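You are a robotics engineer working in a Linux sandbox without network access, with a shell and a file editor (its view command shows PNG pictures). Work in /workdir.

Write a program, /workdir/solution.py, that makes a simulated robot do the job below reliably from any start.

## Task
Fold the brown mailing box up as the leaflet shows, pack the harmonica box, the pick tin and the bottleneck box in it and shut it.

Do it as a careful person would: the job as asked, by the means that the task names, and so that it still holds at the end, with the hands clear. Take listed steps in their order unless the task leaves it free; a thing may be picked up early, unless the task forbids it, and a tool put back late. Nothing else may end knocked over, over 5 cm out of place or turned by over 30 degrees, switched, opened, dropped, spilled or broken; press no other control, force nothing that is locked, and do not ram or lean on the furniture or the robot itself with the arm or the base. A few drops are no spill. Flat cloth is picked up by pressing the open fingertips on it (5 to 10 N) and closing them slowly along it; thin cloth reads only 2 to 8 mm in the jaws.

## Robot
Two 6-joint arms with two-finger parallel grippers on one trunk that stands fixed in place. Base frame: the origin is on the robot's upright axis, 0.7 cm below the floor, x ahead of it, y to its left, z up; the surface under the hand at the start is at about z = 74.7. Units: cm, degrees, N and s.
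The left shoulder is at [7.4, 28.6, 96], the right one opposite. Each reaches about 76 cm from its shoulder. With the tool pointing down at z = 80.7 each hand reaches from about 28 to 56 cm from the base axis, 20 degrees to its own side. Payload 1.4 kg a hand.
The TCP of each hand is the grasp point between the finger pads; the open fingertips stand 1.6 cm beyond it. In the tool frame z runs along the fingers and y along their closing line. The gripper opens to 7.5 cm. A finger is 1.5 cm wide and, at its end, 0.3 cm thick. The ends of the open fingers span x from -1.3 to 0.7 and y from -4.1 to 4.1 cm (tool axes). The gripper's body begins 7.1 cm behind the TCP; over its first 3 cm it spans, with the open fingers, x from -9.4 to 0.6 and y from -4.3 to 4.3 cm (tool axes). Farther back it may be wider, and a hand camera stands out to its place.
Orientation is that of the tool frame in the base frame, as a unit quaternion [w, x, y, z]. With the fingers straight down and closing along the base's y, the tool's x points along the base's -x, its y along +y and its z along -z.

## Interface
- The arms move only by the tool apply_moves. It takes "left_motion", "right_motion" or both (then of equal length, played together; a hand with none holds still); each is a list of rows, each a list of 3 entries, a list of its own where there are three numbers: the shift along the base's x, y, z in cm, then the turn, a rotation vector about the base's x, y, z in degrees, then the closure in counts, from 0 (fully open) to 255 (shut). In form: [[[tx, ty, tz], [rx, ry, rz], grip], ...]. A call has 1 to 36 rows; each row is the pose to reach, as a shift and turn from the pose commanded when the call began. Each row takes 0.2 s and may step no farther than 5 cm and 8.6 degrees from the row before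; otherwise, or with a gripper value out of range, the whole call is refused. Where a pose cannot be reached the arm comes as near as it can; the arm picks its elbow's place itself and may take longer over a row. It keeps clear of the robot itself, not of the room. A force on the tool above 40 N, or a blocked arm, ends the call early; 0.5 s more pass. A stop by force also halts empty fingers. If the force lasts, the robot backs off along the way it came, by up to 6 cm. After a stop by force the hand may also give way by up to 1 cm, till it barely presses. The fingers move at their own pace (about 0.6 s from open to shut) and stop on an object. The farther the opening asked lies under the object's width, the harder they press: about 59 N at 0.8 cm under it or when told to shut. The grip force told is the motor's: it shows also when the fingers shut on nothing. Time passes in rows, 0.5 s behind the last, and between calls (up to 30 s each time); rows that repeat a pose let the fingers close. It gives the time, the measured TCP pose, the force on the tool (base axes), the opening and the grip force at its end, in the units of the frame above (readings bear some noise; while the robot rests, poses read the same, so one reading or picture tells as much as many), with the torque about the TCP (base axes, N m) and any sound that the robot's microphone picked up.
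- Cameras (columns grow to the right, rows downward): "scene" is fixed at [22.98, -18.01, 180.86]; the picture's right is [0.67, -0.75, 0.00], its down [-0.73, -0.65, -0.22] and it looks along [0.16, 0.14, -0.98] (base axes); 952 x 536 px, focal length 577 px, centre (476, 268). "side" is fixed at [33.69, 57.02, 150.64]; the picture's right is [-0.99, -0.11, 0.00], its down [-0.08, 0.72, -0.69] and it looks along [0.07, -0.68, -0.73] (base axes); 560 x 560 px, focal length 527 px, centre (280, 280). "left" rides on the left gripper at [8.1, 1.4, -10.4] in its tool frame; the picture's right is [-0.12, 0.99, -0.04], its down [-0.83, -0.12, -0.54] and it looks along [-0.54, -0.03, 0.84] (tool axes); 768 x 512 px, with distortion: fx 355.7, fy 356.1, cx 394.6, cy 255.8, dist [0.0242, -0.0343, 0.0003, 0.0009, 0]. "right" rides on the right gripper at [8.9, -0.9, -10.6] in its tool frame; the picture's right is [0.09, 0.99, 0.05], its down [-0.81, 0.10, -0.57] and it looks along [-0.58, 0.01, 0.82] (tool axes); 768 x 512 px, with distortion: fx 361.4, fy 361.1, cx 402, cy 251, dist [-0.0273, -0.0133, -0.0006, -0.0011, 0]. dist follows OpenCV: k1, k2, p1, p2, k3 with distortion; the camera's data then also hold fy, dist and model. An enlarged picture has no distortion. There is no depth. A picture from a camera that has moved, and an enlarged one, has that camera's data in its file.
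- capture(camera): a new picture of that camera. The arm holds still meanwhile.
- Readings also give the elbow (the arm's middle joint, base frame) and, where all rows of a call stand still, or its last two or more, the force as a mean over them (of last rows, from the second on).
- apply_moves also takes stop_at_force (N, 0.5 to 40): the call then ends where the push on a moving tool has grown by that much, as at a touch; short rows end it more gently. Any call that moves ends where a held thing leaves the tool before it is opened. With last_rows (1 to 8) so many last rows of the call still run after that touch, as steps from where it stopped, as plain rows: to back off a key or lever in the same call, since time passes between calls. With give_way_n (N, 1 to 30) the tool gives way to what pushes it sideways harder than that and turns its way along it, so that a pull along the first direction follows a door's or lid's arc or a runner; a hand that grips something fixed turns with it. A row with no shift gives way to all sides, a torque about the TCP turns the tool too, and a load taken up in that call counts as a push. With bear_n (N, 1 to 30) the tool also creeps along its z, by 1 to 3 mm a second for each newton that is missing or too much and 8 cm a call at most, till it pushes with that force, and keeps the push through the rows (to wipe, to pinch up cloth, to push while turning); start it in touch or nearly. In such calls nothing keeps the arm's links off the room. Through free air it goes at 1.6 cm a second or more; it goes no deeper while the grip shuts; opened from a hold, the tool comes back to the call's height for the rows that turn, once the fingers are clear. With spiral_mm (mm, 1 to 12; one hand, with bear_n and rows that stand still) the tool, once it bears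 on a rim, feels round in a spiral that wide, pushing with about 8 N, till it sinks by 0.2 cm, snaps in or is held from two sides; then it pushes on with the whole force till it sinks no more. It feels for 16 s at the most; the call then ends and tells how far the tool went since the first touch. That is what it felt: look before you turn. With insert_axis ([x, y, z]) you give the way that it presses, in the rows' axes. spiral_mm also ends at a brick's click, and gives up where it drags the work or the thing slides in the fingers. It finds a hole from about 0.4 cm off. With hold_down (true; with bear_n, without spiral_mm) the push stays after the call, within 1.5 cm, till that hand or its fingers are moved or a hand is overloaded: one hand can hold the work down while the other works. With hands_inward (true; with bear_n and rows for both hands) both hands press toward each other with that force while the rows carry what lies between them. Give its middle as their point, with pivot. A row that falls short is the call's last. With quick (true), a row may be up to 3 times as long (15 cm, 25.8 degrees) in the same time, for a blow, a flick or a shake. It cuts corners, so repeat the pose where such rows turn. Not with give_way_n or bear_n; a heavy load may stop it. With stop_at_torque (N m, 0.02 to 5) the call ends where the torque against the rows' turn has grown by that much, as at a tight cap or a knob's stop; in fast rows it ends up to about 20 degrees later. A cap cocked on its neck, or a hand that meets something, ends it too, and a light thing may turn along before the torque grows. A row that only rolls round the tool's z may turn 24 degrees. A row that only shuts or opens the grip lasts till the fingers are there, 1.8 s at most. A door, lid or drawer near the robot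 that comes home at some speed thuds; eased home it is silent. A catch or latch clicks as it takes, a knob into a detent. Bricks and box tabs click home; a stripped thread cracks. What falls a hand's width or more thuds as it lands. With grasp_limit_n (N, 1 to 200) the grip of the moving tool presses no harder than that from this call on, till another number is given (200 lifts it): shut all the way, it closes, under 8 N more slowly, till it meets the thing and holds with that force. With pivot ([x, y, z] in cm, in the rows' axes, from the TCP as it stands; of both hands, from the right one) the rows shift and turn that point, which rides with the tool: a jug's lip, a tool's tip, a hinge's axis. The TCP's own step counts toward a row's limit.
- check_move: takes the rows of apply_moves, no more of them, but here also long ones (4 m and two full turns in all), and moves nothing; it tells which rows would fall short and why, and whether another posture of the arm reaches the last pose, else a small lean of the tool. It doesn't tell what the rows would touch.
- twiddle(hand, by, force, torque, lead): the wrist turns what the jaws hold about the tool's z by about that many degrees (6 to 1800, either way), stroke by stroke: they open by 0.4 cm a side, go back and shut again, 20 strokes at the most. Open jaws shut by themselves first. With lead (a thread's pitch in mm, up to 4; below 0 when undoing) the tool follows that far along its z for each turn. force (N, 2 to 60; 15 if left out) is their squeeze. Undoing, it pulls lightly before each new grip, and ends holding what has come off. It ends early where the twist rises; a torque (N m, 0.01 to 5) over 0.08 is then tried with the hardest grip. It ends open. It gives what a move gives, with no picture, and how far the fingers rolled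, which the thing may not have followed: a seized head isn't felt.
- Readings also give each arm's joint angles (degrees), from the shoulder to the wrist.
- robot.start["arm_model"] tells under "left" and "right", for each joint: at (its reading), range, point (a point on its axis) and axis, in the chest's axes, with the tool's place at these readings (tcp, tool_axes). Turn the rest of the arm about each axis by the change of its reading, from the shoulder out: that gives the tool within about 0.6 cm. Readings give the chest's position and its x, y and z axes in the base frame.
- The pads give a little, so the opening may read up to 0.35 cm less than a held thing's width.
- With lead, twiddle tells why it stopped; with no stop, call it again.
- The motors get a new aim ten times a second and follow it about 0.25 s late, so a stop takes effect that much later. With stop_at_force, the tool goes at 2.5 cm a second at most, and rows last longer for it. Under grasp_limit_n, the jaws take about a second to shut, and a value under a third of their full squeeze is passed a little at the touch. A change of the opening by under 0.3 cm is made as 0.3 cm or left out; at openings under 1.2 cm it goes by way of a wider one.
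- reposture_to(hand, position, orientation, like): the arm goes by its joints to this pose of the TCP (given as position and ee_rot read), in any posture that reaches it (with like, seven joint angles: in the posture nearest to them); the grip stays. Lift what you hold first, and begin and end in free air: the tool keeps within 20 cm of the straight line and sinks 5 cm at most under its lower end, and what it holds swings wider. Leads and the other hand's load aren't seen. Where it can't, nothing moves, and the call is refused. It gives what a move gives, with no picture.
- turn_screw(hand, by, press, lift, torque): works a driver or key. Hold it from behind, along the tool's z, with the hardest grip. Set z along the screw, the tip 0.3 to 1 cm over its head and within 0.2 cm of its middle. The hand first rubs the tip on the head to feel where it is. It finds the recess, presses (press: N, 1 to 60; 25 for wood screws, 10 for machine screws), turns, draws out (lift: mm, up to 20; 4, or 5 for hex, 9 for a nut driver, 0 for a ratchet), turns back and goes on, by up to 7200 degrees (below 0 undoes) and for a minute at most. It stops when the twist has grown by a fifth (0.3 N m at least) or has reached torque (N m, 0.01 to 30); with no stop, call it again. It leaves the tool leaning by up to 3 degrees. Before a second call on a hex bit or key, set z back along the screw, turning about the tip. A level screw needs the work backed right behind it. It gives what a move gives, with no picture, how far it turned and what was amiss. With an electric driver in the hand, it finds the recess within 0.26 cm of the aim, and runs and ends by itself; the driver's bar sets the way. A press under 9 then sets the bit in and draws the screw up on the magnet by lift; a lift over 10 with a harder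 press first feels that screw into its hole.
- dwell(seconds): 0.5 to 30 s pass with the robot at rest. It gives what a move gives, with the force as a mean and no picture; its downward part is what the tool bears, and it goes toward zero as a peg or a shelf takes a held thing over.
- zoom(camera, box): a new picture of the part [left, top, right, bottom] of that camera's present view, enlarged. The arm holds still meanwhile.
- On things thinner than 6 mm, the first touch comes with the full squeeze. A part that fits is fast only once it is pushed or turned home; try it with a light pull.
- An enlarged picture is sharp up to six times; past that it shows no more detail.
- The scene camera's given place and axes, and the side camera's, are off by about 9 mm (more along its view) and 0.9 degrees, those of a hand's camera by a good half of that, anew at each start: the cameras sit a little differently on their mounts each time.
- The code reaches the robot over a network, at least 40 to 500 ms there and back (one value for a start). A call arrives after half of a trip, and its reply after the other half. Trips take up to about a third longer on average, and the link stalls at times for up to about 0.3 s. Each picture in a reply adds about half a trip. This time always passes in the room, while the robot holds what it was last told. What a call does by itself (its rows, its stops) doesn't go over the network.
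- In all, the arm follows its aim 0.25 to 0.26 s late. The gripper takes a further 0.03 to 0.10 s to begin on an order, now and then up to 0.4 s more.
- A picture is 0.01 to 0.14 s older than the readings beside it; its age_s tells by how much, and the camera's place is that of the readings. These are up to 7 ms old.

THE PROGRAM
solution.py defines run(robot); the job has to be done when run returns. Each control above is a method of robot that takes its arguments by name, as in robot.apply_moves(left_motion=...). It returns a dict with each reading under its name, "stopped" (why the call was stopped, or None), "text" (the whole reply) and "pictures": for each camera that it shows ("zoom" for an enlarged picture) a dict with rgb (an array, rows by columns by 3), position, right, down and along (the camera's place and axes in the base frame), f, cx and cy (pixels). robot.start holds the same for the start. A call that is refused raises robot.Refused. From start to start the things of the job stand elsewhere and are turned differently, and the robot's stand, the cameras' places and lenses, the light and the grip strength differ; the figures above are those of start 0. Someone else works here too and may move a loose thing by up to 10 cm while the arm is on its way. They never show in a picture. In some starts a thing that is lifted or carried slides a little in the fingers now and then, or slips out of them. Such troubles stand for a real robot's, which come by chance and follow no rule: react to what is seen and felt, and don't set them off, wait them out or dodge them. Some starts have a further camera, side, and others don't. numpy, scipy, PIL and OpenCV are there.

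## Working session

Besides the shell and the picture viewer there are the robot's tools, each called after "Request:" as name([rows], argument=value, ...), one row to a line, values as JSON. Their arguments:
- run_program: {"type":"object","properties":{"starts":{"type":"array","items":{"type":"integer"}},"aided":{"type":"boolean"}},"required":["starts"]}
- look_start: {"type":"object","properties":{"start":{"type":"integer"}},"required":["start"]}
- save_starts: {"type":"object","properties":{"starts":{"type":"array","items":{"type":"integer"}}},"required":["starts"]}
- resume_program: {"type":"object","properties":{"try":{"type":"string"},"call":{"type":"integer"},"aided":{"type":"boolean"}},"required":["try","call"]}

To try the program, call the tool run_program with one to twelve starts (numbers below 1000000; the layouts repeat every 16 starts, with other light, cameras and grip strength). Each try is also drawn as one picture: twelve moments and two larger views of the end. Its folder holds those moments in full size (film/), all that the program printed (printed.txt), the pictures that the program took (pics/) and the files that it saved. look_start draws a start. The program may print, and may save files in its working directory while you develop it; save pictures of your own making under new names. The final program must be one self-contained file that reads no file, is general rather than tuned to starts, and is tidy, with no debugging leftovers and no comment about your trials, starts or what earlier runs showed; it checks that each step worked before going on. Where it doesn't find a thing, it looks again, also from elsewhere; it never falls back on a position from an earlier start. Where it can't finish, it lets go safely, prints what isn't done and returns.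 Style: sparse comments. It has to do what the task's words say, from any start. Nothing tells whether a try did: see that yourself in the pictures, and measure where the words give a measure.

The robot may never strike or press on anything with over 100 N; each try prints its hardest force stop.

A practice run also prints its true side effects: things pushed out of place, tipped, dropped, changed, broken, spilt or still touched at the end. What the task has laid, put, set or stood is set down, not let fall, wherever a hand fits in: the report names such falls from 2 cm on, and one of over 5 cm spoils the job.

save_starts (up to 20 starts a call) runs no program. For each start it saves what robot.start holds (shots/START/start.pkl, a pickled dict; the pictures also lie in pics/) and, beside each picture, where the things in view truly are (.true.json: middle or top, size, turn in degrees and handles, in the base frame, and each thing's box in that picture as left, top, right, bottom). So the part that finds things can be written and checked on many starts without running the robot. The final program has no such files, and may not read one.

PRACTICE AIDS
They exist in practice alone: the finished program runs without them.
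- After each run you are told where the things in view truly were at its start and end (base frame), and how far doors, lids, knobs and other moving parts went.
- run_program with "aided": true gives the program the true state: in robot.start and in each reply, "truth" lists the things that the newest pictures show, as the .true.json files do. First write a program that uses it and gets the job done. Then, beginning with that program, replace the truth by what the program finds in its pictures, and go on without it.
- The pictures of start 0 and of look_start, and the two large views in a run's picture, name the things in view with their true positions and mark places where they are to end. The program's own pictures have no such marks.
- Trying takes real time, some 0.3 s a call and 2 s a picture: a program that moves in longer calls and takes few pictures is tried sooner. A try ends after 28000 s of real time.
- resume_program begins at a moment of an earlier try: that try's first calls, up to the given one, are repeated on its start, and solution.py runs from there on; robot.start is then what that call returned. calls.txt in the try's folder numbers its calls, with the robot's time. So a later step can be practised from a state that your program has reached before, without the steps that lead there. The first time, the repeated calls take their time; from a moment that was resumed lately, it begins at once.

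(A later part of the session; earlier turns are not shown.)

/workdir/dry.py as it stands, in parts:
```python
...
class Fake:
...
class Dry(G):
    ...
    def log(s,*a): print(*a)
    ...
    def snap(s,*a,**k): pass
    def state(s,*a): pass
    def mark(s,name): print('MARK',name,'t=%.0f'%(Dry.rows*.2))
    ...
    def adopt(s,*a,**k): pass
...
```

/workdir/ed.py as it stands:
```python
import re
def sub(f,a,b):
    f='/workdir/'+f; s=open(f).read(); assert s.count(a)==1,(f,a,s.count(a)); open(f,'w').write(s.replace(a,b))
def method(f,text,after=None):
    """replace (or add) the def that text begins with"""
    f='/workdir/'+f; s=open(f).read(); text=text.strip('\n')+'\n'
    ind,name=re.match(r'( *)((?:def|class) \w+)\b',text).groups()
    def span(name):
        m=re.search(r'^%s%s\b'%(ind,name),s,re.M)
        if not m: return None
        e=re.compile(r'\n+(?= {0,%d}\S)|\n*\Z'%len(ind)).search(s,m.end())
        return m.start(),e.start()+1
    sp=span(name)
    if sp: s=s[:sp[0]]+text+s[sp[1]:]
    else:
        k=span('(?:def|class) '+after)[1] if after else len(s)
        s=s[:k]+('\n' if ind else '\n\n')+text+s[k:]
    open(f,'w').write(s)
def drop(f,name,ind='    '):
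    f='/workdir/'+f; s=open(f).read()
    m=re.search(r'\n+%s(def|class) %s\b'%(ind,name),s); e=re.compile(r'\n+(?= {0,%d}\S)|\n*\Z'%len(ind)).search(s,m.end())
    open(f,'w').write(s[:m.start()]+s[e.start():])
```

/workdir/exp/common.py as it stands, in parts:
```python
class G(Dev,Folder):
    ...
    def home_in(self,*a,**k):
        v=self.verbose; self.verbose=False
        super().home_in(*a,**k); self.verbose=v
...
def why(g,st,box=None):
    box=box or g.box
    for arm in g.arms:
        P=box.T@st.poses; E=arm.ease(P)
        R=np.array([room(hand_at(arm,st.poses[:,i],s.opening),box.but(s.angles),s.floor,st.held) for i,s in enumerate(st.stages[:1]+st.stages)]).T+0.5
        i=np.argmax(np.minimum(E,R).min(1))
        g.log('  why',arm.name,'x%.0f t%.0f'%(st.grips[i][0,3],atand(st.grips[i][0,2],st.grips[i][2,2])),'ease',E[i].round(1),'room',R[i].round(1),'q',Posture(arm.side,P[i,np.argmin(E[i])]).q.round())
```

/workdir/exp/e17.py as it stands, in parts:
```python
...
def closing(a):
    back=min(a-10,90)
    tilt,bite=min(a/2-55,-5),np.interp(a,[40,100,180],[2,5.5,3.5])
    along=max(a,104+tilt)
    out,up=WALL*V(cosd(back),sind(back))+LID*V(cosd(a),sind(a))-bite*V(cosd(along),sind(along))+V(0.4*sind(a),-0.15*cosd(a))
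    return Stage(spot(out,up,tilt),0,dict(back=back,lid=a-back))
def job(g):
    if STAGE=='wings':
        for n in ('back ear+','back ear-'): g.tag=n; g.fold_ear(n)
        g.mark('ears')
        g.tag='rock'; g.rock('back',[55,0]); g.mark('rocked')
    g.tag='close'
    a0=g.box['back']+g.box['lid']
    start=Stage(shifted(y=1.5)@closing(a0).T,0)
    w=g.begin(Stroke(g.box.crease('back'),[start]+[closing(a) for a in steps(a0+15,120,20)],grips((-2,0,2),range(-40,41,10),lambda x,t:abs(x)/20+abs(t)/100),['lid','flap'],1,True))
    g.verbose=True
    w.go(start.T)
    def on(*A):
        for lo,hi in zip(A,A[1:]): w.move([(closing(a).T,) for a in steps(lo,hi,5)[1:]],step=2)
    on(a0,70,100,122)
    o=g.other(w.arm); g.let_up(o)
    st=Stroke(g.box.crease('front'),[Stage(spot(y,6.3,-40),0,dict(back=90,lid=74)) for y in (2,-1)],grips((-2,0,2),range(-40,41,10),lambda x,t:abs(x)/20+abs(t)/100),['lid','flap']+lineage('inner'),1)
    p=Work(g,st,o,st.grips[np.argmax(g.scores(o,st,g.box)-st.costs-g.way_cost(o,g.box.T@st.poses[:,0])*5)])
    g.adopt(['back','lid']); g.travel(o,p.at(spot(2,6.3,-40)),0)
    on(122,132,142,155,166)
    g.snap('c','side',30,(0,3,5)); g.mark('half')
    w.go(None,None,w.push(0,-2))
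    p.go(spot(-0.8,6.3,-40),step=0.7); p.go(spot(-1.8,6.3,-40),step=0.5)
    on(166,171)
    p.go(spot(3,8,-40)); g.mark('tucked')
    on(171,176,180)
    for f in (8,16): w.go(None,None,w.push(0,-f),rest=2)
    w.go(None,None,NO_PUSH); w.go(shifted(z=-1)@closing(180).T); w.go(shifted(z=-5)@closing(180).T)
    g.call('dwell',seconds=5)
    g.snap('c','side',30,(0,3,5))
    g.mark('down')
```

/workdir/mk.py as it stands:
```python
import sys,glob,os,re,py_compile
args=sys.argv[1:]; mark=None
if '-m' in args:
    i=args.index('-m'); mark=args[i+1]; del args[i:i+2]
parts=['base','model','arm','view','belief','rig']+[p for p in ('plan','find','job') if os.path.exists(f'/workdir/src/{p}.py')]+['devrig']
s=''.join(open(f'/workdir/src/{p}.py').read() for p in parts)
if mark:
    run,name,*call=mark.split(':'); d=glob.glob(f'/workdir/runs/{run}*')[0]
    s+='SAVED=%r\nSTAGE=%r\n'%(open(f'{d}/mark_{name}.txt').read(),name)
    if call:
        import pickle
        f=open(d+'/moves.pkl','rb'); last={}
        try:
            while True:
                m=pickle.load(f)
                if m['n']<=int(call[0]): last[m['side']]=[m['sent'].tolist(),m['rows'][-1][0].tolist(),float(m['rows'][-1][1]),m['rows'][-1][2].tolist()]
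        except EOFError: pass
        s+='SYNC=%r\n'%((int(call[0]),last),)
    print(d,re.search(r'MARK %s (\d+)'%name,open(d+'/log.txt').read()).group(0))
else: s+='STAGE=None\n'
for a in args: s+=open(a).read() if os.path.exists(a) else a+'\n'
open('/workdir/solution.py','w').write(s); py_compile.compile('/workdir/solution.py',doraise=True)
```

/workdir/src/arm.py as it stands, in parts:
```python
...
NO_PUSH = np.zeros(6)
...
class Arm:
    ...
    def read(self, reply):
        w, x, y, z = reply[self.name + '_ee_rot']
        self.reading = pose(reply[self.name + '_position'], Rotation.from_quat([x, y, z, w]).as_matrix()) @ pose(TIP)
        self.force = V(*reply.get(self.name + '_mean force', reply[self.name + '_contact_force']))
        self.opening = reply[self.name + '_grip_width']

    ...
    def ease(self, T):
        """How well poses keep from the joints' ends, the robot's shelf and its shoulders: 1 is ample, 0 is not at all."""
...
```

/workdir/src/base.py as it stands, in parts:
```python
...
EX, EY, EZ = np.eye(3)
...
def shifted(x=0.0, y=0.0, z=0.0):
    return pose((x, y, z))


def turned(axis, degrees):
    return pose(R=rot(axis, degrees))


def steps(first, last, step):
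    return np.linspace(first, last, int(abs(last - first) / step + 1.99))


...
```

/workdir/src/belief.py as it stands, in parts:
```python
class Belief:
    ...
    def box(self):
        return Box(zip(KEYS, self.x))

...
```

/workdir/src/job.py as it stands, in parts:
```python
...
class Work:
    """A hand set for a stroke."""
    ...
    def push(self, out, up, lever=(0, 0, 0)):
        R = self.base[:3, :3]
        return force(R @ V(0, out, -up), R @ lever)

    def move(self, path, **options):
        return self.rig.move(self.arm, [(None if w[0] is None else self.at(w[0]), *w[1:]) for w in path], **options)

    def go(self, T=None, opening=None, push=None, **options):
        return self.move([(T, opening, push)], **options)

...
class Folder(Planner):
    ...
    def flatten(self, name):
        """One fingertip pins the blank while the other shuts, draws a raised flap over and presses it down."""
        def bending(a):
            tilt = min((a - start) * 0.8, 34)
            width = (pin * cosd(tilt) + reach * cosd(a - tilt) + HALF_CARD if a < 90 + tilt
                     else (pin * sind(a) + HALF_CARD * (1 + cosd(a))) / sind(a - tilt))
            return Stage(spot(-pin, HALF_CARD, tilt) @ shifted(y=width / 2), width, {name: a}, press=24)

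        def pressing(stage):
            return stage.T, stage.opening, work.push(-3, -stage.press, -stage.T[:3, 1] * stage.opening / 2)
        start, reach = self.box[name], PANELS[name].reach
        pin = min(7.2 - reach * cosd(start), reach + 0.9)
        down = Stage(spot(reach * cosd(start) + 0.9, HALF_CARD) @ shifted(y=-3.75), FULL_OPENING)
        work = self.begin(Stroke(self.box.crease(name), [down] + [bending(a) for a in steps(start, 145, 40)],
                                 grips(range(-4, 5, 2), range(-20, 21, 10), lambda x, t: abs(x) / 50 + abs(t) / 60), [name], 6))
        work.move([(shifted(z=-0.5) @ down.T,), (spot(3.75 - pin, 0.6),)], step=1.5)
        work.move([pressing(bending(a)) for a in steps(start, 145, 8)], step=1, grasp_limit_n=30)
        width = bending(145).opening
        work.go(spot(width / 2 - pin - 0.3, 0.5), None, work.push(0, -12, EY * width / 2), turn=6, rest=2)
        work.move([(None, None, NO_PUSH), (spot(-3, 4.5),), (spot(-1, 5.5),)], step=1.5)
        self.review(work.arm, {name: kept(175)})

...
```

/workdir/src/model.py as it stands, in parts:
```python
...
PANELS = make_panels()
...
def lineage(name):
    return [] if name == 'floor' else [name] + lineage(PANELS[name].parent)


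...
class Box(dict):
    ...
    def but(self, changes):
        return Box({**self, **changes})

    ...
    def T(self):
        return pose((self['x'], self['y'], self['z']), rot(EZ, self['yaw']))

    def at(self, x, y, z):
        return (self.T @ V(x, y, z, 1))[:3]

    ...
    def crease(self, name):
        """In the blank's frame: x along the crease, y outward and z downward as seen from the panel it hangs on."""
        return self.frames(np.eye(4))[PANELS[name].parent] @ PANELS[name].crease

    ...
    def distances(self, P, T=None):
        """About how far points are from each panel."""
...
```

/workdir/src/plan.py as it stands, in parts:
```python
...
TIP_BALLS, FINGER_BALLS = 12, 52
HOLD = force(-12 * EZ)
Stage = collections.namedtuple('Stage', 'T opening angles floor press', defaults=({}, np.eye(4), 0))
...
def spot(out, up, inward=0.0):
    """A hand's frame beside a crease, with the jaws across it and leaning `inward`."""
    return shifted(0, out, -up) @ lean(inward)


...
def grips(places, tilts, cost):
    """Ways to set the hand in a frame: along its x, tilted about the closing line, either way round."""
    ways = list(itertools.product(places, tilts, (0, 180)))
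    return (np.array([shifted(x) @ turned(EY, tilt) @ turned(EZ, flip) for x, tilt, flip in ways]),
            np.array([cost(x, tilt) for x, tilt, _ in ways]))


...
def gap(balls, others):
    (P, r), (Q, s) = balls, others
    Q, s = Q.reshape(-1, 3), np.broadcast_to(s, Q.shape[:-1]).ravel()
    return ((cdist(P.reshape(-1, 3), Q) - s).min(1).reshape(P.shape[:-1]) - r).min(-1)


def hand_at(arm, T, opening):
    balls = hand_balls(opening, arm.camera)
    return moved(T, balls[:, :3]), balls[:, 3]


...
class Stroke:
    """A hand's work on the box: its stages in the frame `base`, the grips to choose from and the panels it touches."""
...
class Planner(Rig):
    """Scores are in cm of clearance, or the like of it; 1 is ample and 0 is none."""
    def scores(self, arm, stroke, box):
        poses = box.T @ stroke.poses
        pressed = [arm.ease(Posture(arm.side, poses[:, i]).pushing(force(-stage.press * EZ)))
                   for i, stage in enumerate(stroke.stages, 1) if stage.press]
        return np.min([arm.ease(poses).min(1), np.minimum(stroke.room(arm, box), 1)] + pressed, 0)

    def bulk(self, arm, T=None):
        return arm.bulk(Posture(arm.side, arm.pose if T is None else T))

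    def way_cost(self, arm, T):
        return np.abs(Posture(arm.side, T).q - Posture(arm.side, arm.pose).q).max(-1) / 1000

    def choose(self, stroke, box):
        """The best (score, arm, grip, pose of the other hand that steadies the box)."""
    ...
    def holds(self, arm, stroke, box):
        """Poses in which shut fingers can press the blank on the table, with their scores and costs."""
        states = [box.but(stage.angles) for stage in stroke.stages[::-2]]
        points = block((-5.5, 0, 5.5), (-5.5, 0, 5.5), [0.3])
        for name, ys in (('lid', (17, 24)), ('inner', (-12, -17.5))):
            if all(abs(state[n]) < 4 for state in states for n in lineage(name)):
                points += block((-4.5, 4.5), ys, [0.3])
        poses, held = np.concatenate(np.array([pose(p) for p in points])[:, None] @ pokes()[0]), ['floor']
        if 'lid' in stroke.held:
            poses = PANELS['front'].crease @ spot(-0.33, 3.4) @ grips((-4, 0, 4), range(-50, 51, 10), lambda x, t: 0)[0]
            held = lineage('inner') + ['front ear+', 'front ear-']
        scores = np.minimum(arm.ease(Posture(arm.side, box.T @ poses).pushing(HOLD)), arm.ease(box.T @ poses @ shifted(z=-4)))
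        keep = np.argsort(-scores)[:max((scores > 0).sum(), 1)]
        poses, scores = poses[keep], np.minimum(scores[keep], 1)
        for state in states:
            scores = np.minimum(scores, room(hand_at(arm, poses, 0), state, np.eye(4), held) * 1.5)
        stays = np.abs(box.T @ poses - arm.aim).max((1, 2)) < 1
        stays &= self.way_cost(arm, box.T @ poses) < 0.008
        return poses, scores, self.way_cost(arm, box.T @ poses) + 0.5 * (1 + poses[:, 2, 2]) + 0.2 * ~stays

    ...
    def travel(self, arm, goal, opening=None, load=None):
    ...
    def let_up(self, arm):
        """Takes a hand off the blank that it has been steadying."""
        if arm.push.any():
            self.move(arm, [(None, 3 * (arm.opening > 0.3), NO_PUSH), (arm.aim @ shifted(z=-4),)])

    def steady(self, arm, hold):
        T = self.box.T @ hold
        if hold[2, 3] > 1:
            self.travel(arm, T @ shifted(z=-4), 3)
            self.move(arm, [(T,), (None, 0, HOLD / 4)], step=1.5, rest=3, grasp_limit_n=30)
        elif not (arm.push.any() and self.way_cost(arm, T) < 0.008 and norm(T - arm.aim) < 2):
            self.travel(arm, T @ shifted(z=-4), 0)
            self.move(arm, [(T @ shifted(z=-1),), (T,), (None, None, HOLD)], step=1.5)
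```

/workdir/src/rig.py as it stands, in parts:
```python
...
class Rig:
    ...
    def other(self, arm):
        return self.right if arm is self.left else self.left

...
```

Request:
resume_program(try="054_start7", call=379, aided=true)

```text
start 7: the program ran to its end; ended at 976 s after 79 calls; force stops 0; side effects: wj box lid is still touched; picture: runs/056_start7/film.png
truly, at the start (base frame, cm): brown mailing box middle [36.7, 19.4, 73.7], turned 170.0 degrees; harmonica box middle [66.9, 11.5, 75.8], turned 157.0 degrees; brown mailing box inside top [36.7, 19.2, 73.9], turned 170.0 degrees; pick tin middle [66.4, 4.9, 75.6], turned 166.0 degrees; bottleneck box middle [61.2, -2.2, 76.0], turned 83.0 degrees; teal band t-shirt middle [32.4, -41.2, 76.7], its own corners (two of the hem, then the upper outer ends) [[24.5, -41.4, 73.7], [31.7, -40.8, 73.7], [37.0, -51.3, 73.7], [27.2, -33.4, 73.7]], the middle of its top edge [40.7, -43.8, 74.1], 20% lying open; brown mailing box right side middle [25.6, 21.2, 73.7], turned to 0.0 degrees (shut 90.0, open 0.0); brown mailing box front wall middle [38.7, 30.9, 73.7], turned to -0.0 degrees (shut 90.0, open 0.0); brown mailing box right front ear middle [27.6, 32.8, 73.7], turned to -0.0 degrees (shut 90.0, open 0.0); brown mailing box wall top middle [39.1, 33.8, 73.7], turned to -0.0 degrees (shut 90.0, open 0.0); brown mailing box inner wall middle [39.6, 36.6, 73.7], turned to 0.0 degrees (shut 90.0, open 0.0); brown mailing box back wall middle [34.7, 7.8, 73.7], turned to -0.0 degrees (shut 90.0, open 0.0); brown mailing box right back ear middle [23.7, 9.7, 73.7], turned to 0.0 degrees (shut 90.0, open 0.0); brown mailing box left side middle [47.8, 17.5, 73.7], turned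 to 0.0 degrees (shut 90.0, open 0.0); brown mailing box left front ear middle [49.7, 29.1, 73.7], turned to -0.0 degrees (shut 90.0, open 0.0); brown mailing box left back ear middle [45.8, 6.0, 73.7], turned to 0.0 degrees (shut 90.0, open 0.0)
truly, at the end (base frame, cm): brown mailing box middle [40.8, 33.4, 73.7], turned 179.0 degrees; harmonica box middle [66.9, 11.5, 75.8], turned 157.0 degrees; brown mailing box inside top [40.8, 33.3, 73.9], turned 179.0 degrees; pick tin middle [66.4, 4.9, 75.6], turned 166.0 degrees; bottleneck box middle [61.2, -2.2, 76.0], turned 83.0 degrees; brown mailing box lid middle [40.4, 17.5, 85.5], turned to 18.4 degrees (shut 90.0, open 0.0); brown mailing box right lid wing middle [32.3, 19.4, 86.6], turned to 92.5 degrees (shut 90.0, open 0.0); brown mailing box back wall middle [40.5, 22.6, 75.6], turned to 48.4 degrees (shut 90.0, open 0.0); brown mailing box right back ear middle [34.7, 24.8, 76.3], turned to 89.8 degrees (shut 90.0, open 0.0); brown mailing box left lid wing middle [48.6, 19.0, 86.6], turned to 91.3 degrees (shut 90.0, open 0.0); brown mailing box left back ear middle [46.4, 24.6, 76.3], turned to 92.1 degrees (shut 90.0, open 0.0); brown mailing box lid flap middle [40.3, 16.1, 94.1], turned to 93.6 degrees (shut 90.0, open 0.0); brown mailing box right side middle [32.1, 33.7, 76.3], turned to 89.5 degrees (shut 90.0, open 0.0); brown mailing box left side middle [49.4, 33.2, 76.3], turned to 89.3 degrees (shut 90.0, open 0.0); brown mailing box wall top middle [41.0, 42.3, 78.9], turned to 82.3 degrees (shut 90.0, open 0.0); brown mailing box inner wall middle [41.0, 41.9, 76.4], turned to 96.9 degrees (shut 90.0, open 0.0)
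truly, parts that move: brown mailing box right side turns from 90 (shut) to 0 (open) degrees: 0 at the start, 0 to 90.1 on the way, 89.5 at the end; brown mailing box front wall turns from 90 (shut) to 0 (open) degrees: -0 at the start, -0 to 90.1 on the way, 89.5 at the end; brown mailing box right front ear turns from 90 (shut) to 0 (open) degrees: -0 at the start, -0 to 89.6 on the way, 89.6 at the end; brown mailing box wall top turns from 90 (shut) to 0 (open) degrees: -0 at the start, -0 to 82.8 on the way, 82.3 at the end; brown mailing box inner wall turns from 90 (shut) to 0 (open) degrees: 0 at the start, 0 to 97.7 on the way, 96.9 at the end; brown mailing box back wall turns from 90 (shut) to 0 (open) degrees: -0 at the start, -0.5 to 90.5 on the way, 48.4 at the end; brown mailing box right back ear turns from 90 (shut) to 0 (open) degrees: 0 at the start, 0 to 172 on the way, 89.8 at the end; brown mailing box left side turns from 90 (shut) to 0 (open) degrees: 0 at the start, 0 to 90.9 on the way, 89.3 at the end
```

```bash
cd /workdir && ./lg; python3 tools.py -t '^c$' -c 2 -H 450
```

```text
runs/056_start7
[394] back ear+ R sup: box 38.6 7.0 176 (-0.3 -0.0 +0.0 -0) S-=89? S+=90 FE-=90? FE+=90? BE-=77 BE+=91 F=90 T=82 I=97 W-=94 W+=93 FL=93 
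[407] back ear- R sup: box 38.5 7.0 176 (-0.3 +0.1 +0.0 +0) S-=89 S+=90? FE-=90? FE+=90? BE-=94 BE+=91 F=90 T=83 I=96 W-=94 W+=93 FL=93 
MARK ears 408
  choose 0.00 None  0.0s
   [424] right 0.49
[424] rock R sup: box 38.4 6.8 177 (-0.2 +0.0 +0.0 -1) S-=89 S+=90 FE-=90? FE+=90 BE-=92 BE+=90 F=90 T=83 I=96 B=16 L=-1 W-=94? W+=93 FL=93? 
MARK rocked 425
   [429] right 0.50
[431] close :  I=98 | L[-3.2 -9.1 3.1] F[0 1 0] w0.9 | R[1.9 31.3 4.2] F[0 0 2] w0.0
[432] close :  L=11 | L[-3.2 -9.2 3.0] F[1 0 1] w0.9 | R[2.0 18.0 17.1] F[-3 1 0] w0.0
[433] close :  B=88 | L[-3.2 -9.2 3.0] F[-1 1 0] w0.9 | R[1.9 7.3 17.5] F[4 5 1] w0.0
[434] close :  B=90 L=25 | L[-3.2 -9.2 3.0] F[1 -1 0] w0.9 | R[2.1 3.8 15.8] F[4 5 -0] w0.0
[435] close :  F=90 I=97 B=89 L=17 | L[-2.8 -9.0 7.2] F[-3 1 -2] w3.0 | R[2.1 3.8 15.8] F[2 3 0] w0.0
[437] close :  L=15 | L[0.3 -11.2 6.2] F[-2 -0 -2] w0.0 | R[2.0 1.4 14.9] F[6 8 -3] w0.0
[438] close :  B=77 L=18 | L[0.3 -11.2 6.2] F[-2 0 -1] w0.0 | R[1.8 -0.7 14.3] F[0 2 2] w0.0
[439] close :  B=80 L=22 | L[0.3 -11.2 6.2] F[-2 -1 -0] w0.0 | R[1.5 -3.2 13.7] F[6 9 4] w0.0
[440] close :  B=88 L=18 | L[0.3 -11.2 6.2] F[-2 -0 -0] w0.0 | R[2.0 -3.5 8.9] F[3 4 -1] w0.0
[441] c snap:  S-=89 S+=90 FE-=90? FE+=90? BE-=92 BE+=90 F=90 T=82 I=97 B=87 L=17 W-=94 W+=93 FL=93? | L[0.3 -11.2 6.2] F[-2 -0 -0] w0.0 | R[2.0 -3.5 8.9] F[3 4 -1] w0.0
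MARK half 442
[443] c :  B=72 L=14 | L[0.3 -11.2 6.2] F[-2 -0 0] w0.0 | R[2.2 -3.3 8.3] F[-2 -3 1] w0.0
[444] c :  B=67 L=16 | L[-0.0 -8.8 6.2] F[0 -2 0] w0.0 | R[2.2 -3.3 8.3] F[-0 -1 1] w0.0
[445] c :  B=69 L=19 W-=91 | L[0.1 -7.7 6.2] F[3 -0 1] w0.0 | R[2.2 -3.3 8.3] F[-1 -0 0] w0.0
[446] c :  B=70 L=18 | L[0.1 -7.7 6.2] F[-1 -1 -1] w0.0 | R[2.2 -3.4 7.1] F[5 9 0] w0.0
[447] c :  B=68 L=13 | L[0.2 -12.2 7.7] F[2 1 -2] w0.0 | R[2.2 -3.4 7.2] F[1 2 0] w0.0
MARK tucked 448
[449] c :  B=64 L=12 | L[0.2 -12.2 7.7] F[1 0 -1] w0.0 | R[2.3 -3.8 5.8] F[-3 -2 0] w0.0
[450] c :  B=62 FL=94 | L[0.2 -12.2 7.7] F[-1 0 -2] w0.0 | R[2.2 -4.0 5.0] F[2 4 -0] w0.0
   !! [451] the right forearm leant on something, up to 7 N
[451] c :  B=58 L=17 FL=112 | L[0.2 -12.2 7.7] F[-0 0 -1] w0.0 | R[2.0 -3.9 4.7] F[-1 -1 3] w0.0
   !! [452] the right forearm leant on something, up to 7 N
[452] c :  B=35 L=8 FL=130 | L[0.2 -12.3 7.7] F[-0 -0 -1] w0.0 | R[3.9 -0.6 0.3] F[-1 1 6] w0.0
[453] c :  B=36 L=17 FL=94 | L[-0.1 -12.2 8.3] F[-3 -2 1] w0.0 | R[2.6 -3.2 3.8] F[5 10 -2] w0.0
[454] c :  L=19 | L[-0.0 -12.1 8.4] F[-2 -1 2] w0.0 | R[2.8 -2.9 4.5] F[6 8 -4] w0.0
[455] c :  B=48 | L[0.0 -12.1 8.4] F[-0 -2 1] w0.0 | R[2.2 -3.6 9.5] F[3 5 -2] w0.0
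[457] c snap:  S-=89 S+=90 FE-=90? FE+=90? BE-=92 BE+=90 F=90? T=82 I=97 B=48 L=18 W-=91 W+=92 FL=94 | L[0.0 -12.1 8.4] F[-0 -1 1] w0.0 | R[2.2 -3.7 9.5] F[-0 0 -1] w0.0
MARK down 458
/workdir/runs/056_start7 2
```

View /workdir/tmp/v.png

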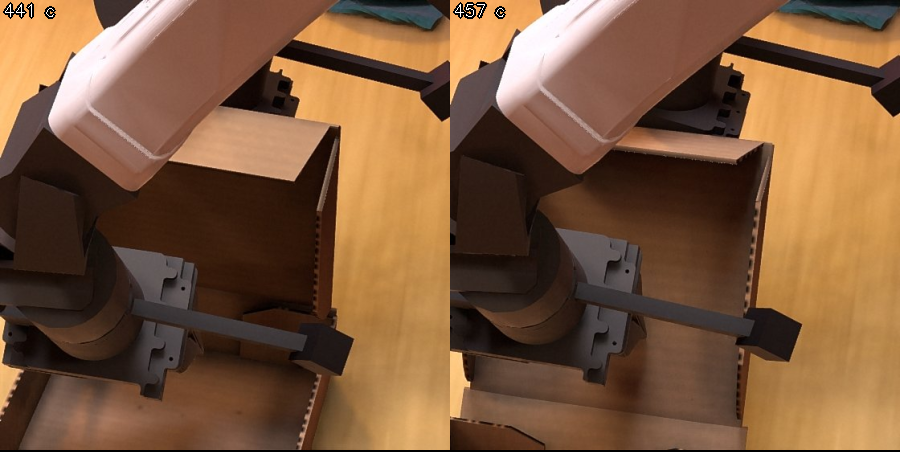

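```bash
cd /workdir && cat > tmp/p.py <<'E'
from ed import *
sub('src/plan.py',"grips((-4, 0, 4), range(-50, 51, 10)","grips((-6, -3, 0, 3, 6), range(-50, 51, 10)")
sub('exp/e17.py',"steps(a0+15,120,20)","steps(a0+15,152,15)")
sub('exp/e17.py',"on(a0,70,100,122)","on(a0,100,125,135,152)")
sub('exp/e17.py',"on(122,132,142,155,166)","on(152,160,166)")
sub('lg',"s/box [-0-9. ]*(TILT[0-9]*)? \\([^)]*\\)/\\1/","s/box [-0-9. ]*(TILT[0-9]*)? \\([-+]0.[0-4] [-+]0.[0-4] [^)]*\\)/\\1/")
E
./py tmp/p.py; python3 mk.py -m 056:rocked exp/common.py exp/e17.py && ./py dry.py 7
```

```text
/workdir/runs/056_start7 MARK rocked 425
== 7
  choose 0.00 None  0.0s
  why left x-2 t40 ease [-7.7 -7.5 -4.7 -2.2 -0.2 -0.6 -1.  -1.4 -1.8 -2.1 -2.5] room [ 0.7  0.6 -0.1 -0.1 -0.1 -0.5 -0.5 -0.2 -0.1  0.   0.2] q [-79.  94.  14. 108. -50. 106.]
  why right x2 t20 ease [1.9 2.  2.6 3.6 4.5 5.  4.  3.3 2.5 1.8 1.4] room [5.4 4.8 4.4 4.6 3.3 2.  1.9 1.9 3.4 4.7 5.4] q [50. 49. 60. 55. 13. 53.]
TROUBLE close no hand reaches
```

```bash
cd /workdir && cat > tmp/p.py <<'E'
from ed import *
sub('exp/e17.py',"min(a/2-55,-5),np.interp(a,[40,100,180],[2,5.5,3.5])","np.interp(a,[20,100,180],[-45,-35,-20]),np.interp(a,[50,105,180],[2,8,6])")
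sub('exp/common.py',"q.round())\n","""q.round())
        if st.steadied:
            H,s,c=g.holds(g.other(arm),st,box); G=gap(g.bulk(g.other(arm),box.T@H),g.bulk(arm,P[i]))
            for j in np.argsort(-s)[:3]: g.log('     hold',H[j][:3,3],H[j][:3,2],'s %.2f gap %.1f'%(s[j],G[j]))
""")
E
./py tmp/p.py; python3 mk.py -m 056:rocked exp/common.py exp/e17.py && ./py dry.py 7
```

```text
/workdir/runs/056_start7 MARK rocked 425
== 7
  choose 0.00 None  0.0s
  why left x-2 t40 ease [-7.5 -7.3 -5.3 -3.5 -2.4 -0.2 -0.6 -1.  -1.3 -1.7 -2. ] room [ 0.7  0.6 -0.1 -0.2 -0.2 -0.2 -0.1  0.1  0.2  0.4  0.5] q [-79.  93.  14. 107. -49. 106.]
     hold [ 6.   -8.82  3.55] [-0.34  0.   -0.94] s -0.92 gap -6.4
     hold [ 3.   -8.82  3.55] [-0.34  0.   -0.94] s -2.54 gap -6.7
     hold [ 0.   -8.82  3.55] [-0.77  0.   -0.64] s -2.84 gap -5.6
  why right x2 t20 ease [1.9 2.  2.5 3.5 4.1 4.4 4.3 4.  4.  3.8 3.6] room [5.4 4.8 4.8 4.4 2.1 2.2 2.6 3.8 5.3 5.5 5.6] q [-16.  27. 134.   3. -46.   3.]
     hold [-6.   -8.82  3.55] [ 0.17  0.   -0.98] s -2.84 gap 6.4
     hold [ 0.   -8.82  3.55] [ 0.34  0.   -0.94] s -2.85 gap 4.2
     hold [-6.   -8.82  3.55] [-0.34  0.   -0.94] s -2.89 gap 3.4
TROUBLE close no hand reaches
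```

```bash
cd /workdir && cat > tmp/p.py <<'E'
from ed import *
sub('src/plan.py',"spot(-0.33, 3.4) @ grips((-6, -3, 0, 3, 6), range(-50, 51, 10)","spot(-1.5, 4.65, -45) @ shifted(y=1.25) @ grips((-2, 0, 2), range(-40, 41, 10)")
sub('src/plan.py',"""self.travel(arm, T @ shifted(z=-4), 3)
            self.move(arm, [(T,), (None, 0, HOLD / 4)], step=1.5, rest=3, grasp_limit_n=30)""","""self.travel(arm, T @ shifted(z=-4), 4.8)
            self.go(arm, T, step=1.5)
            self.home_in(arm, T)
            self.move(arm, [(None, 2.5), (None, None, HOLD)])""")
sub('src/plan.py',"(None, 3 * (arm.opening > 0.3), NO_PUSH)","(None, None, NO_PUSH)")
s=open('exp/e17.py').read()
a=s.index("    on(a0,100"); b=s.index("    on(171,176")
s=s[:a]+"""    on(a0,100,125,135,152,163,168,172)
    g.snap('c','side',30,(0,3,5)); g.mark('half')
    o=g.other(w.arm); g.let_up(o)
"""+s[b:].replace("on(171","on(172")
open('exp/e17.py','w').write(s.replace("steps(a0+15,152,15)","steps(a0+15,160,15)"))
E
./py tmp/p.py; python3 mk.py -m 056:rocked exp/common.py exp/e17.py && ./py dry.py 7
```

```text
/workdir/runs/056_start7 MARK rocked 425
== 7
MARK half t=28
MARK down t=39
```

```bash
cd /workdir && ls -dt runs/* | head -3 && tail -32 solution.py | cut -c1-170 && grep -n "^STAGE" solution.py
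```

```text
runs/056_start7
runs/055_start7
runs/054_start7
        if st.steadied:
            H,s,c=g.holds(g.other(arm),st,box); G=gap(g.bulk(g.other(arm),box.T@H),g.bulk(arm,P[i]))
            for j in np.argsort(-s)[:3]: g.log('     hold',H[j][:3,3],H[j][:3,2],'s %.2f gap %.1f'%(s[j],G[j]))
LID=17.29
def closing(a):
    back=min(a-10,90)
    tilt,bite=np.interp(a,[20,100,180],[-45,-35,-20]),np.interp(a,[50,105,180],[2,8,6])
    along=max(a,104+tilt)
    out,up=WALL*V(cosd(back),sind(back))+LID*V(cosd(a),sind(a))-bite*V(cosd(along),sind(along))+V(0.4*sind(a),-0.15*cosd(a))
    return Stage(spot(out,up,tilt),0,dict(back=back,lid=a-back))
def job(g):
    if STAGE=='wings':
        for n in ('back ear+','back ear-'): g.tag=n; g.fold_ear(n)
        g.mark('ears')
        g.tag='rock'; g.rock('back',[55,0]); g.mark('rocked')
    g.tag='close'
    a0=g.box['back']+g.box['lid']
    start=Stage(shifted(y=1.5)@closing(a0).T,0)
    w=g.begin(Stroke(g.box.crease('back'),[start]+[closing(a) for a in steps(a0+15,160,15)],grips((-2,0,2),range(-40,41,10),lambda x,t:abs(x)/20+abs(t)/100),['lid','flap'
    g.verbose=True
    w.go(start.T)
    def on(*A):
        for lo,hi in zip(A,A[1:]): w.move([(closing(a).T,) for a in steps(lo,hi,5)[1:]],step=2)
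    on(a0,100,125,135,152,163,168,172)
    g.snap('c','side',30,(0,3,5)); g.mark('half')
    o=g.other(w.arm); g.let_up(o)
    on(172,176,180)
    for f in (8,16): w.go(None,None,w.push(0,-f),rest=2)
    w.go(None,None,NO_PUSH); w.go(shifted(z=-1)@closing(180).T); w.go(shifted(z=-5)@closing(180).T)
    g.call('dwell',seconds=5)
    g.snap('c','side',30,(0,3,5))
    g.mark('down')
1358:STAGE='rocked'
```

Request:
resume_program(try="056_start7", call=425, aided=true)

```text
start 7: the program ran to its end; ended at 968 s after 28 calls; force stops 0; side effects: wj box front is still touched; wj box back is still touched; wj box lid is still touched; picture: runs/057_start7/film.png
truly, at the start (base frame, cm): brown mailing box middle [36.7, 19.4, 73.7], turned 170.0 degrees; harmonica box middle [66.9, 11.5, 75.8], turned 157.0 degrees; brown mailing box inside top [36.7, 19.2, 73.9], turned 170.0 degrees; pick tin middle [66.4, 4.9, 75.6], turned 166.0 degrees; bottleneck box middle [61.2, -2.2, 76.0], turned 83.0 degrees; teal band t-shirt middle [32.4, -41.2, 76.7], its own corners (two of the hem, then the upper outer ends) [[24.5, -41.4, 73.7], [31.7, -40.8, 73.7], [37.0, -51.3, 73.7], [27.2, -33.4, 73.7]], the middle of its top edge [40.7, -43.8, 74.1], 20% lying open; brown mailing box right side middle [25.6, 21.2, 73.7], turned to 0.0 degrees (shut 90.0, open 0.0); brown mailing box front wall middle [38.7, 30.9, 73.7], turned to -0.0 degrees (shut 90.0, open 0.0); brown mailing box right front ear middle [27.6, 32.8, 73.7], turned to -0.0 degrees (shut 90.0, open 0.0); brown mailing box wall top middle [39.1, 33.8, 73.7], turned to -0.0 degrees (shut 90.0, open 0.0); brown mailing box inner wall middle [39.6, 36.6, 73.7], turned to 0.0 degrees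 (shut 90.0, open 0.0); brown mailing box back wall middle [34.7, 7.8, 73.7], turned to -0.0 degrees (shut 90.0, open 0.0); brown mailing box right back ear middle [23.7, 9.7, 73.7], turned to 0.0 degrees (shut 90.0, open 0.0); brown mailing box left side middle [47.8, 17.5, 73.7], turned to 0.0 degrees (shut 90.0, open 0.0); brown mailing box left front ear middle [49.7, 29.1, 73.7], turned to -0.0 degrees (shut 90.0, open 0.0); brown mailing box left back ear middle [45.8, 6.0, 73.7], turned to 0.0 degrees (shut 90.0, open 0.0)
truly, at the end (base frame, cm): brown mailing box middle [39.3, 12.9, 81.5], turned 175.0 degrees; harmonica box middle [66.9, 11.5, 75.8], turned 157.0 degrees; brown mailing box inside top [39.3, 12.8, 81.7], turned 175.0 degrees; pick tin middle [66.4, 4.9, 75.6], turned 166.0 degrees; bottleneck box middle [61.2, -2.2, 76.0], turned 83.0 degrees; brown mailing box inner wall middle [40.1, 21.7, 80.7], turned to 96.3 degrees (shut 90.0, open 0.0); brown mailing box front wall middle [40.1, 22.3, 80.4], turned to 89.5 degrees (shut 90.0, open 0.0); brown mailing box wall top middle [40.2, 23.0, 82.9], turned to 82.8 degrees (shut 90.0, open 0.0); brown mailing box back wall middle [38.8, 5.0, 87.6], turned to 79.4 degrees (shut 90.0, open 0.0); brown mailing box right back ear middle [33.0, 6.3, 87.4], turned to 91.8 degrees (shut 90.0, open 0.0); brown mailing box left back ear middle [44.7, 5.5, 87.1], turned to 94.1 degrees (shut 90.0, open 0.0); brown mailing box right side middle [30.8, 14.6, 84.1], turned to 89.5 degrees (shut 90.0, open 0.0); brown mailing box left side middle [48.1, 13.1, 83.7], turned to 89.3 degrees (shut 90.0, open 0.0); brown mailing box lid middle [39.4, 10.2, 97.3], turned to 20.8 degrees (shut 90.0, open 0.0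); brown mailing box right lid wing middle [31.5, 12.7, 96.7], turned to 92.4 degrees (shut 90.0, open 0.0); brown mailing box left lid wing middle [47.6, 11.4, 96.4], turned to 93.4 degrees (shut 90.0, open 0.0)
truly, parts that move: brown mailing box right side turns from 90 (shut) to 0 (open) degrees: 0 at the start, 0 to 90.1 on the way, 89.5 at the end; brown mailing box front wall turns from 90 (shut) to 0 (open) degrees: -0 at the start, -0 to 90.5 on the way, 89.5 at the end; brown mailing box right front ear turns from 90 (shut) to 0 (open) degrees: -0 at the start, -0 to 89.6 on the way, 89.6 at the end; brown mailing box wall top turns from 90 (shut) to 0 (open) degrees: -0 at the start, -0 to 82.8 on the way, 82.8 at the end; brown mailing box inner wall turns from 90 (shut) to 0 (open) degrees: 0 at the start, 0 to 96.6 on the way, 96.3 at the end; brown mailing box back wall turns from 90 (shut) to 0 (open) degrees: -0 at the start, -0.5 to 91 on the way, 79.4 at the end; brown mailing box right back ear turns from 90 (shut) to 0 (open) degrees: 0 at the start, 0 to 172 on the way, 91.8 at the end; brown mailing box left side turns from 90 (shut) to 0 (open) degrees: 0 at the start, 0 to 90.9 on the way, 89.3 at the end
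```

```bash
cd /workdir && ./lg; python3 tools.py -t '^c$' -c 2 -H 450
```

```text
runs/057_start7
   [431] right 0.25 BAD
   !! [432] stopped in row 1 (left hand): the held thing left the tool; the commanded pose is now the measured one
[433] close : box 38.3 7.8 176 TILT9 (-0.1 -1.0 -0.0 +0)  | R[1.9 31.4 4.1] F[-3 2 -2] w0.0
   !! [434] stopped in row 10 (left hand): the held thing left the tool; the commanded pose is now the measured one
[434] close : box 38.4 7.9 176 TILT10 (-0.2 -1.1 +0.0 +0) B=36 L=5 | R[2.2 20.7 15.8] F[0 -0 -0] w0.0
[435] close : box 38.7 11.7 175 TILT41 (-0.5 -4.9 -0.2 +1) B=51 L=1 | R[1.9 4.3 13.6] F[-2 3 3] w0.0
[436] close : box 38.8 12.7 175 TILT43 (-0.7 -5.9 -0.2 +1) F=90 B=46 | R[1.9 3.3 12.6] F[3 5 -0] w0.0
[437] close : box 38.9 13.3 176 TILT39 (-0.8 -6.5 +0.0 +0) B=56 L=2 | R[2.1 2.4 10.4] F[4 9 4] w0.0
[438] close : box 39.1 13.5 176 TILT37 (-1.0 -6.7 +0.0 +0) B=63 L=3 | R[2.2 2.1 9.2] F[3 10 6] w0.0
[439] close : box 39.1 13.4 176 TILT33 (-0.9 -6.5 +0.0 +0) F=90 B=70 | R[2.2 2.3 8.1] F[1 9 6] w0.0
[440] close : box 39.2 13.2 176 TILT30 (-1.0 -6.4 +0.0 +0) B=74 | R[2.0 2.5 7.2] F[-3 8 6] w0.0
[441] c snap: box 39.2 13.2 176 TILT30 (-1.0 -6.4 +0.0 +0) S-=89 S+=90 FE-=90? FE+=90 BE-=92 BE+=90 F=90 T=83 I=96 B=74 L=3 W-=93? W+=92 FL=93? | R[2.0 2.5 7.2] F[-3 8 6] w0.0
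MARK half 442
[443] c : box 39.4 13.2 175 TILT15 (-1.3 -6.4 -4.4 +1) B=90 | L[1.4 -13.7 5.7] F[-3 -9 -5] w2.6 | R[2.0 2.5 7.2] F[1 10 4] w0.0
[444] c : box 39.5 13.2 176 TILT12 (-1.4 -6.4 -4.2 +0) BE+=92 L=12 | L[1.4 -13.8 5.5] F[1 -10 -1] w2.6 | R[1.7 2.6 6.0] F[-2 10 5] w0.0
[445] c : box 39.6 13.5 176 TILT11 (-1.4 -6.6 -4.0 +0) BE-=94 BE+=94 L=15 | L[1.4 -14.1 5.4] F[-0 -10 0] w2.6 | R[1.7 2.3 5.5] F[0 13 4] w0.0
[446] c : box 39.7 13.5 176 TILT8 (-1.5 -6.6 -3.7 +0) BE-=100 BE+=100 L=26 | L[1.4 -14.2 5.2] F[1 -8 -1] w2.8 | R[1.7 2.4 4.3] F[-2 8 8] w0.0
[447] c : box 39.2 13.7 175 TILT2 (-1.0 -6.9 -3.6 +1) BE-=103 BE+=103 L=38 | L[1.7 -14.4 4.8] F[1 -5 -2] w3.0 | R[2.1 3.1 2.1] F[0 7 11] w0.0
[448] c : box 39.3 13.7 175 TILT9 (-1.1 -6.9 -3.4 +1) BE-=105 BE+=105 L=27 | L[1.6 -14.5 5.1] F[1 -9 1] w2.6 | R[1.9 2.0 4.2] F[-2 9 2] w0.0
[449] c : box 39.2 13.2 175 TILT10 (-1.1 -6.4 -3.8 +1) BE-=100 BE+=100 L=26 | L[1.6 -14.1 5.4] F[1 -10 0] w2.6 | R[2.0 2.5 5.0] F[4 15 1] w0.0
[450] c : box 39.4 13.6 175 TILT23 (-1.2 -6.8 -4.2 +1) BE-=94 BE+=92 B=79 L=21 | L[1.5 -13.5 5.8] F[0 -8 -3] w2.6 | R[1.8 2.2 9.3] F[1 10 1] w0.0
[452] c snap: box 39.4 13.6 175 TILT23 (-1.2 -6.8 -4.2 +1) S-=89 S+=90 FE-=90? FE+=90? BE-=94 BE+=92 F=90 T=83 I=96 B=79 L=21 W-=93 W+=92 FL=93? | L[1.5 -13.5 5.8] F[1 -9 -4] w2.6 | R[1.8 2.2 9.3] F[-1 8 2] w0.0
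MARK down 453
/workdir/runs/057_start7 2
```

View /workdir/tmp/v.png

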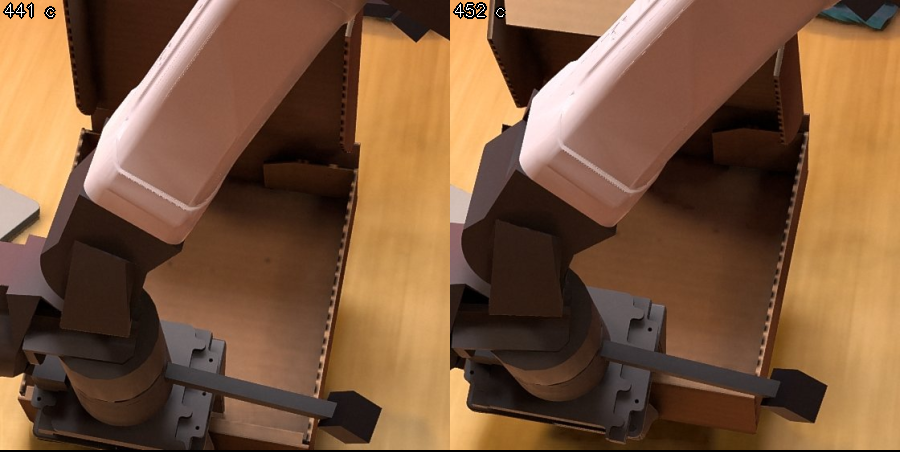

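```bash
cd /workdir && cat > tmp/p.py <<'E'
from ed import *
sub('src/plan.py',"spot(-1.5, 4.65, -45) @ shifted(y=1.25) @ grips((-2, 0, 2), range(-40, 41, 10)","spot(-0.33, 3.2) @ grips((-7, -5, 5, 7), range(-50, 51, 10)")
sub('src/plan.py',"""self.travel(arm, T @ shifted(z=-4), 4.8)
            self.go(arm, T, step=1.5)
            self.home_in(arm, T)
            self.move(arm, [(None, 2.5), (None, None, HOLD)])""","""self.travel(arm, T @ shifted(z=-4), 3)
            self.move(arm, [(T,), (None, 0, HOLD / 4)], step=1.5, rest=3, grasp_limit_n=30)""")
sub('src/plan.py',"[(None, None, NO_PUSH), (arm.aim","[(None, 3 * (arm.opening > 0.3), NO_PUSH), (arm.aim")
s=open('exp/e17.py').read()
a=s.index("    on(a0,100"); b=s.index("    on(172,176")
s=s[:a]+"""    on(a0,100,125,135,146)
    o=g.other(w.arm); g.let_up(o)
    st=Stroke(g.box.crease('front'),[Stage(spot(y,6.3,-40),0,dict(back=90,lid=74)) for y in (2,-1)],grips((-2,0,2),range(-40,41,10),lambda x,t:abs(x)/20+abs(t)/100),['lid','flap']+lineage('inner'),1)
    p=Work(g,st,o,st.grips[np.argmax(g.scores(o,st,g.box)-st.costs-g.way_cost(o,g.box.T@st.poses[:,0])*5)])
    g.adopt(['back','lid']); g.travel(o,p.at(spot(2,6.3,-40)),0)
    on(146,156,163,168)
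    g.snap('c','side',30,(0,3,5)); g.mark('half')
    w.go(None,None,w.push(0,-2))
    p.go(spot(-0.8,6.3,-40),step=0.7); p.go(spot(-1.8,6.3,-40),step=0.5)
    on(168,172)
    p.go(spot(3,8,-40)); g.mark('tucked')
"""+s[b:]
open('exp/e17.py','w').write(s.replace("steps(a0+15,160,15)","steps(a0+15,138,15)"))
E
./py tmp/p.py; python3 mk.py -m 056:rocked exp/common.py exp/e17.py && ./py dry.py 7
```

```text
/workdir/runs/056_start7 MARK rocked 425
== 7
  choose 0.00 None  0.1s
  why left x-2 t40 ease [-7.5 -7.3 -5.3 -3.7 -2.4 -0.3 -0.4 -0.8 -1.1 -1.4 -1.7] room [ 0.7  0.6 -0.1 -0.2 -0.2 -0.3 -0.2 -0.   0.1  0.3  0.4] q [-79.  93.  14. 107. -49. 106.]
     hold [ 5.   -8.82  3.35] [-0.5   0.   -0.87] s -0.58 gap -5.4
     hold [ 7.   -8.82  3.35] [-0.17  0.   -0.98] s -0.75 gap -6.2
     hold [ 5.   -8.82  3.35] [-0.34  0.   -0.94] s -1.38 gap -5.9
  why right x-2 t0 ease [2.  1.9 2.8 3.6 4.1 4.5 4.9 4.8 4.6 4.6 4.4] room [5.6 4.9 4.6 4.2 2.7 2.  2.  3.1 4.4 5.3 5.7] q [-13.  36. 119.  35. -44. -13.]
     hold [-7.   -8.82  3.35] [ 0.  0. -1.] s -1.34 gap 8.1
     hold [-5.   -8.82  3.35] [ 0.17  0.   -0.98] s -1.42 gap 8.2
     hold [-7.   -8.82  3.35] [-0.34  0.   -0.94] s -1.86 gap 6.6
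TROUBLE close no hand reaches
```

```bash
cd /workdir && cat > tmp/map.py <<'E'
import sys; sys.argv=sys.argv[:1]
exec(open('/workdir/dry.py').read())
g=Dry(Fake(7)); g.explain=0; b0=g.box
S={A:Stroke(b0.crease('back'),[closing(a) for a in steps(20,A,20)],grips((-2,2),range(-40,41,20),lambda x,t:abs(x)/20+abs(t)/100),['lid','flap'],1,True) for A in (125,138,152)}
for yaw in range(0,360,30):
    print('%4d'%yaw,'  '.join(''.join(str(sum(Planner.choose(g,s,b0.but(dict(x=x,y=y,yaw=yaw)))[0]>0.2 for s in S.values())) for y in (-10,0,10,20)) for x in (32,36,40,44,48)),flush=True)
E
time ./py tmp/map.py
```

```text
   0 1110  1110  1110  1100  1100
  30 0000  0000  0000  1100  1000
  60 0000  0000  0000  0000  0000
  90 0000  0000  0000  0000  0000
 120 0000  0000  0000  0000  0000
 150 0000  0000  0000  0000  0011
 180 1111  1111  1111  0111  0111
 210 1111  1111  1111  0111  0011
 240 0000  0000  0000  0000  0000
 270 0000  0000  0000  0000  0000
 300 0000  0000  0000  0000  0000
 330 1110  1110  1110  1100  1000
real	0m8.424s
user	0m8.199s
sys	0m0.085s
```

```bash
cd /workdir && cat > tmp/map2.py <<'E'
import sys; sys.argv=sys.argv[:1]
exec(open('/workdir/dry.py').read())
g=Dry(Fake(7)); g.explain=0; b0=g.box; L=g.left
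for x in (-7,7):
  for flip in (0,180):
    for t in range(-50,51,10):
        H=PANELS['front'].crease@spot(-0.33,3.2)@shifted(x)@turned(EY,t)@turned(EZ,flip)
        if H[0,2]*H[0,3]>0.1: continue
        out=[]
        for a in (138,152):
            P,r=hand_at(L,H,0); D=b0.but(closing(a).angles).distances(P,np.eye(4))
            for n in lineage('inner')+['front ear+','front ear-']: D[n][:FINGER_BALLS]=99
            n=min(D,key=lambda n:(D[n]-r)[12:].min()); i=12+np.argmin((D[n]-r)[12:]); out+=['%s b%d %.1f'%(n,i,(D[n]-r)[i])]
        print('X%+d flip%d t%d'%(H[0,3],flip,t),out,'ease %.1f'%L.ease(b0.T@H))
E
./py tmp/map2.py
```

```text
X-7 flip0 t0 ['wing- b60 -0.9', 'flap b60 -1.9'] ease 2.7
X-7 flip0 t10 ['wing- b60 -0.5', 'wing- b60 -1.1'] ease 0.6
X-7 flip0 t20 ['side- b20 -0.7', 'side- b20 -0.7'] ease -1.4
X-7 flip0 t30 ['side- b20 -0.4', 'side- b20 -0.4'] ease -3.1
X-7 flip0 t40 ['side- b14 -0.4', 'side- b14 -0.4'] ease -4.7
X-7 flip0 t50 ['side- b22 -0.6', 'side- b22 -0.6'] ease -6.1
X-7 flip180 t0 ['flap b55 -1.6', 'flap b55 -2.1'] ease -4.7
X-7 flip180 t10 ['flap b55 -2.4', 'lid b59 -2.4'] ease -4.8
X-7 flip180 t20 ['flap b59 -2.1', 'flap b59 -2.1'] ease -5.0
X-7 flip180 t30 ['flap b55 -1.6', 'lid b59 -2.1'] ease -5.2
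X-7 flip180 t40 ['flap b55 -1.5', 'flap b39 -0.8'] ease -5.4
X-7 flip180 t50 ['side- b23 -0.5', 'flap b55 -0.6'] ease -5.7
X+7 flip0 t-50 ['side+ b16 -0.4', 'flap b52 -0.6'] ease -0.4
X+7 flip0 t-40 ['flap b52 -1.5', 'flap b38 -0.8'] ease -0.6
X+7 flip0 t-30 ['flap b52 -1.6', 'lid b56 -2.1'] ease -0.3
X+7 flip0 t-20 ['flap b56 -2.1', 'flap b56 -2.1'] ease 0.3
X+7 flip0 t-10 ['flap b52 -2.4', 'lid b56 -2.4'] ease 1.0
X+7 flip0 t0 ['flap b52 -1.6', 'flap b52 -2.1'] ease 1.9
X+7 flip180 t-50 ['side+ b23 -0.6', 'side+ b23 -0.6'] ease -2.7
X+7 flip180 t-40 ['side+ b15 -0.5', 'side+ b15 -0.5'] ease -2.7
X+7 flip180 t-30 ['side+ b15 -0.4', 'side+ b15 -0.4'] ease -2.8
X+7 flip180 t-20 ['side+ b21 -0.5', 'side+ b21 -0.5'] ease -3.0
X+7 flip180 t-10 ['wing+ b63 -0.5', 'wing+ b63 -1.1'] ease -3.3
X+7 flip180 t0 ['wing+ b63 -0.9', 'flap b63 -1.9'] ease -3.7
```

```bash
cd /workdir && cat > tmp/p.py <<'E'
from ed import *
sub('src/plan.py',"spot(-0.33, 3.2) @ grips((-7, -5, 5, 7)","spot(-0.33, 3.4) @ grips((-6, -4, 0, 4, 6)")
sub('src/plan.py',"(arm.aim @ shifted(z=-4),)])","(shifted(z=2.8) @ arm.aim,)])")
sub('exp/e17.py',"steps(a0+15,138,15)","steps(a0+15,126,15)")
sub('exp/e17.py',"[2,8,6]","[2,5,3.5]")
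sub('exp/e17.py',"on(a0,100,125,135,146)","on(a0,100,125,136); g.home_in(w.arm,w.at(closing(136).T)); g.state('in')")
sub('exp/e17.py',"on(146,156,163,168)","on(136,146,156,163,168)")
E
./py tmp/p.py; python3 mk.py -m 056:rocked exp/common.py exp/e17.py && ./py dry.py 7
```

```text
/workdir/runs/056_start7 MARK rocked 425
== 7
MARK half t=31
MARK tucked t=37
MARK down t=46
```

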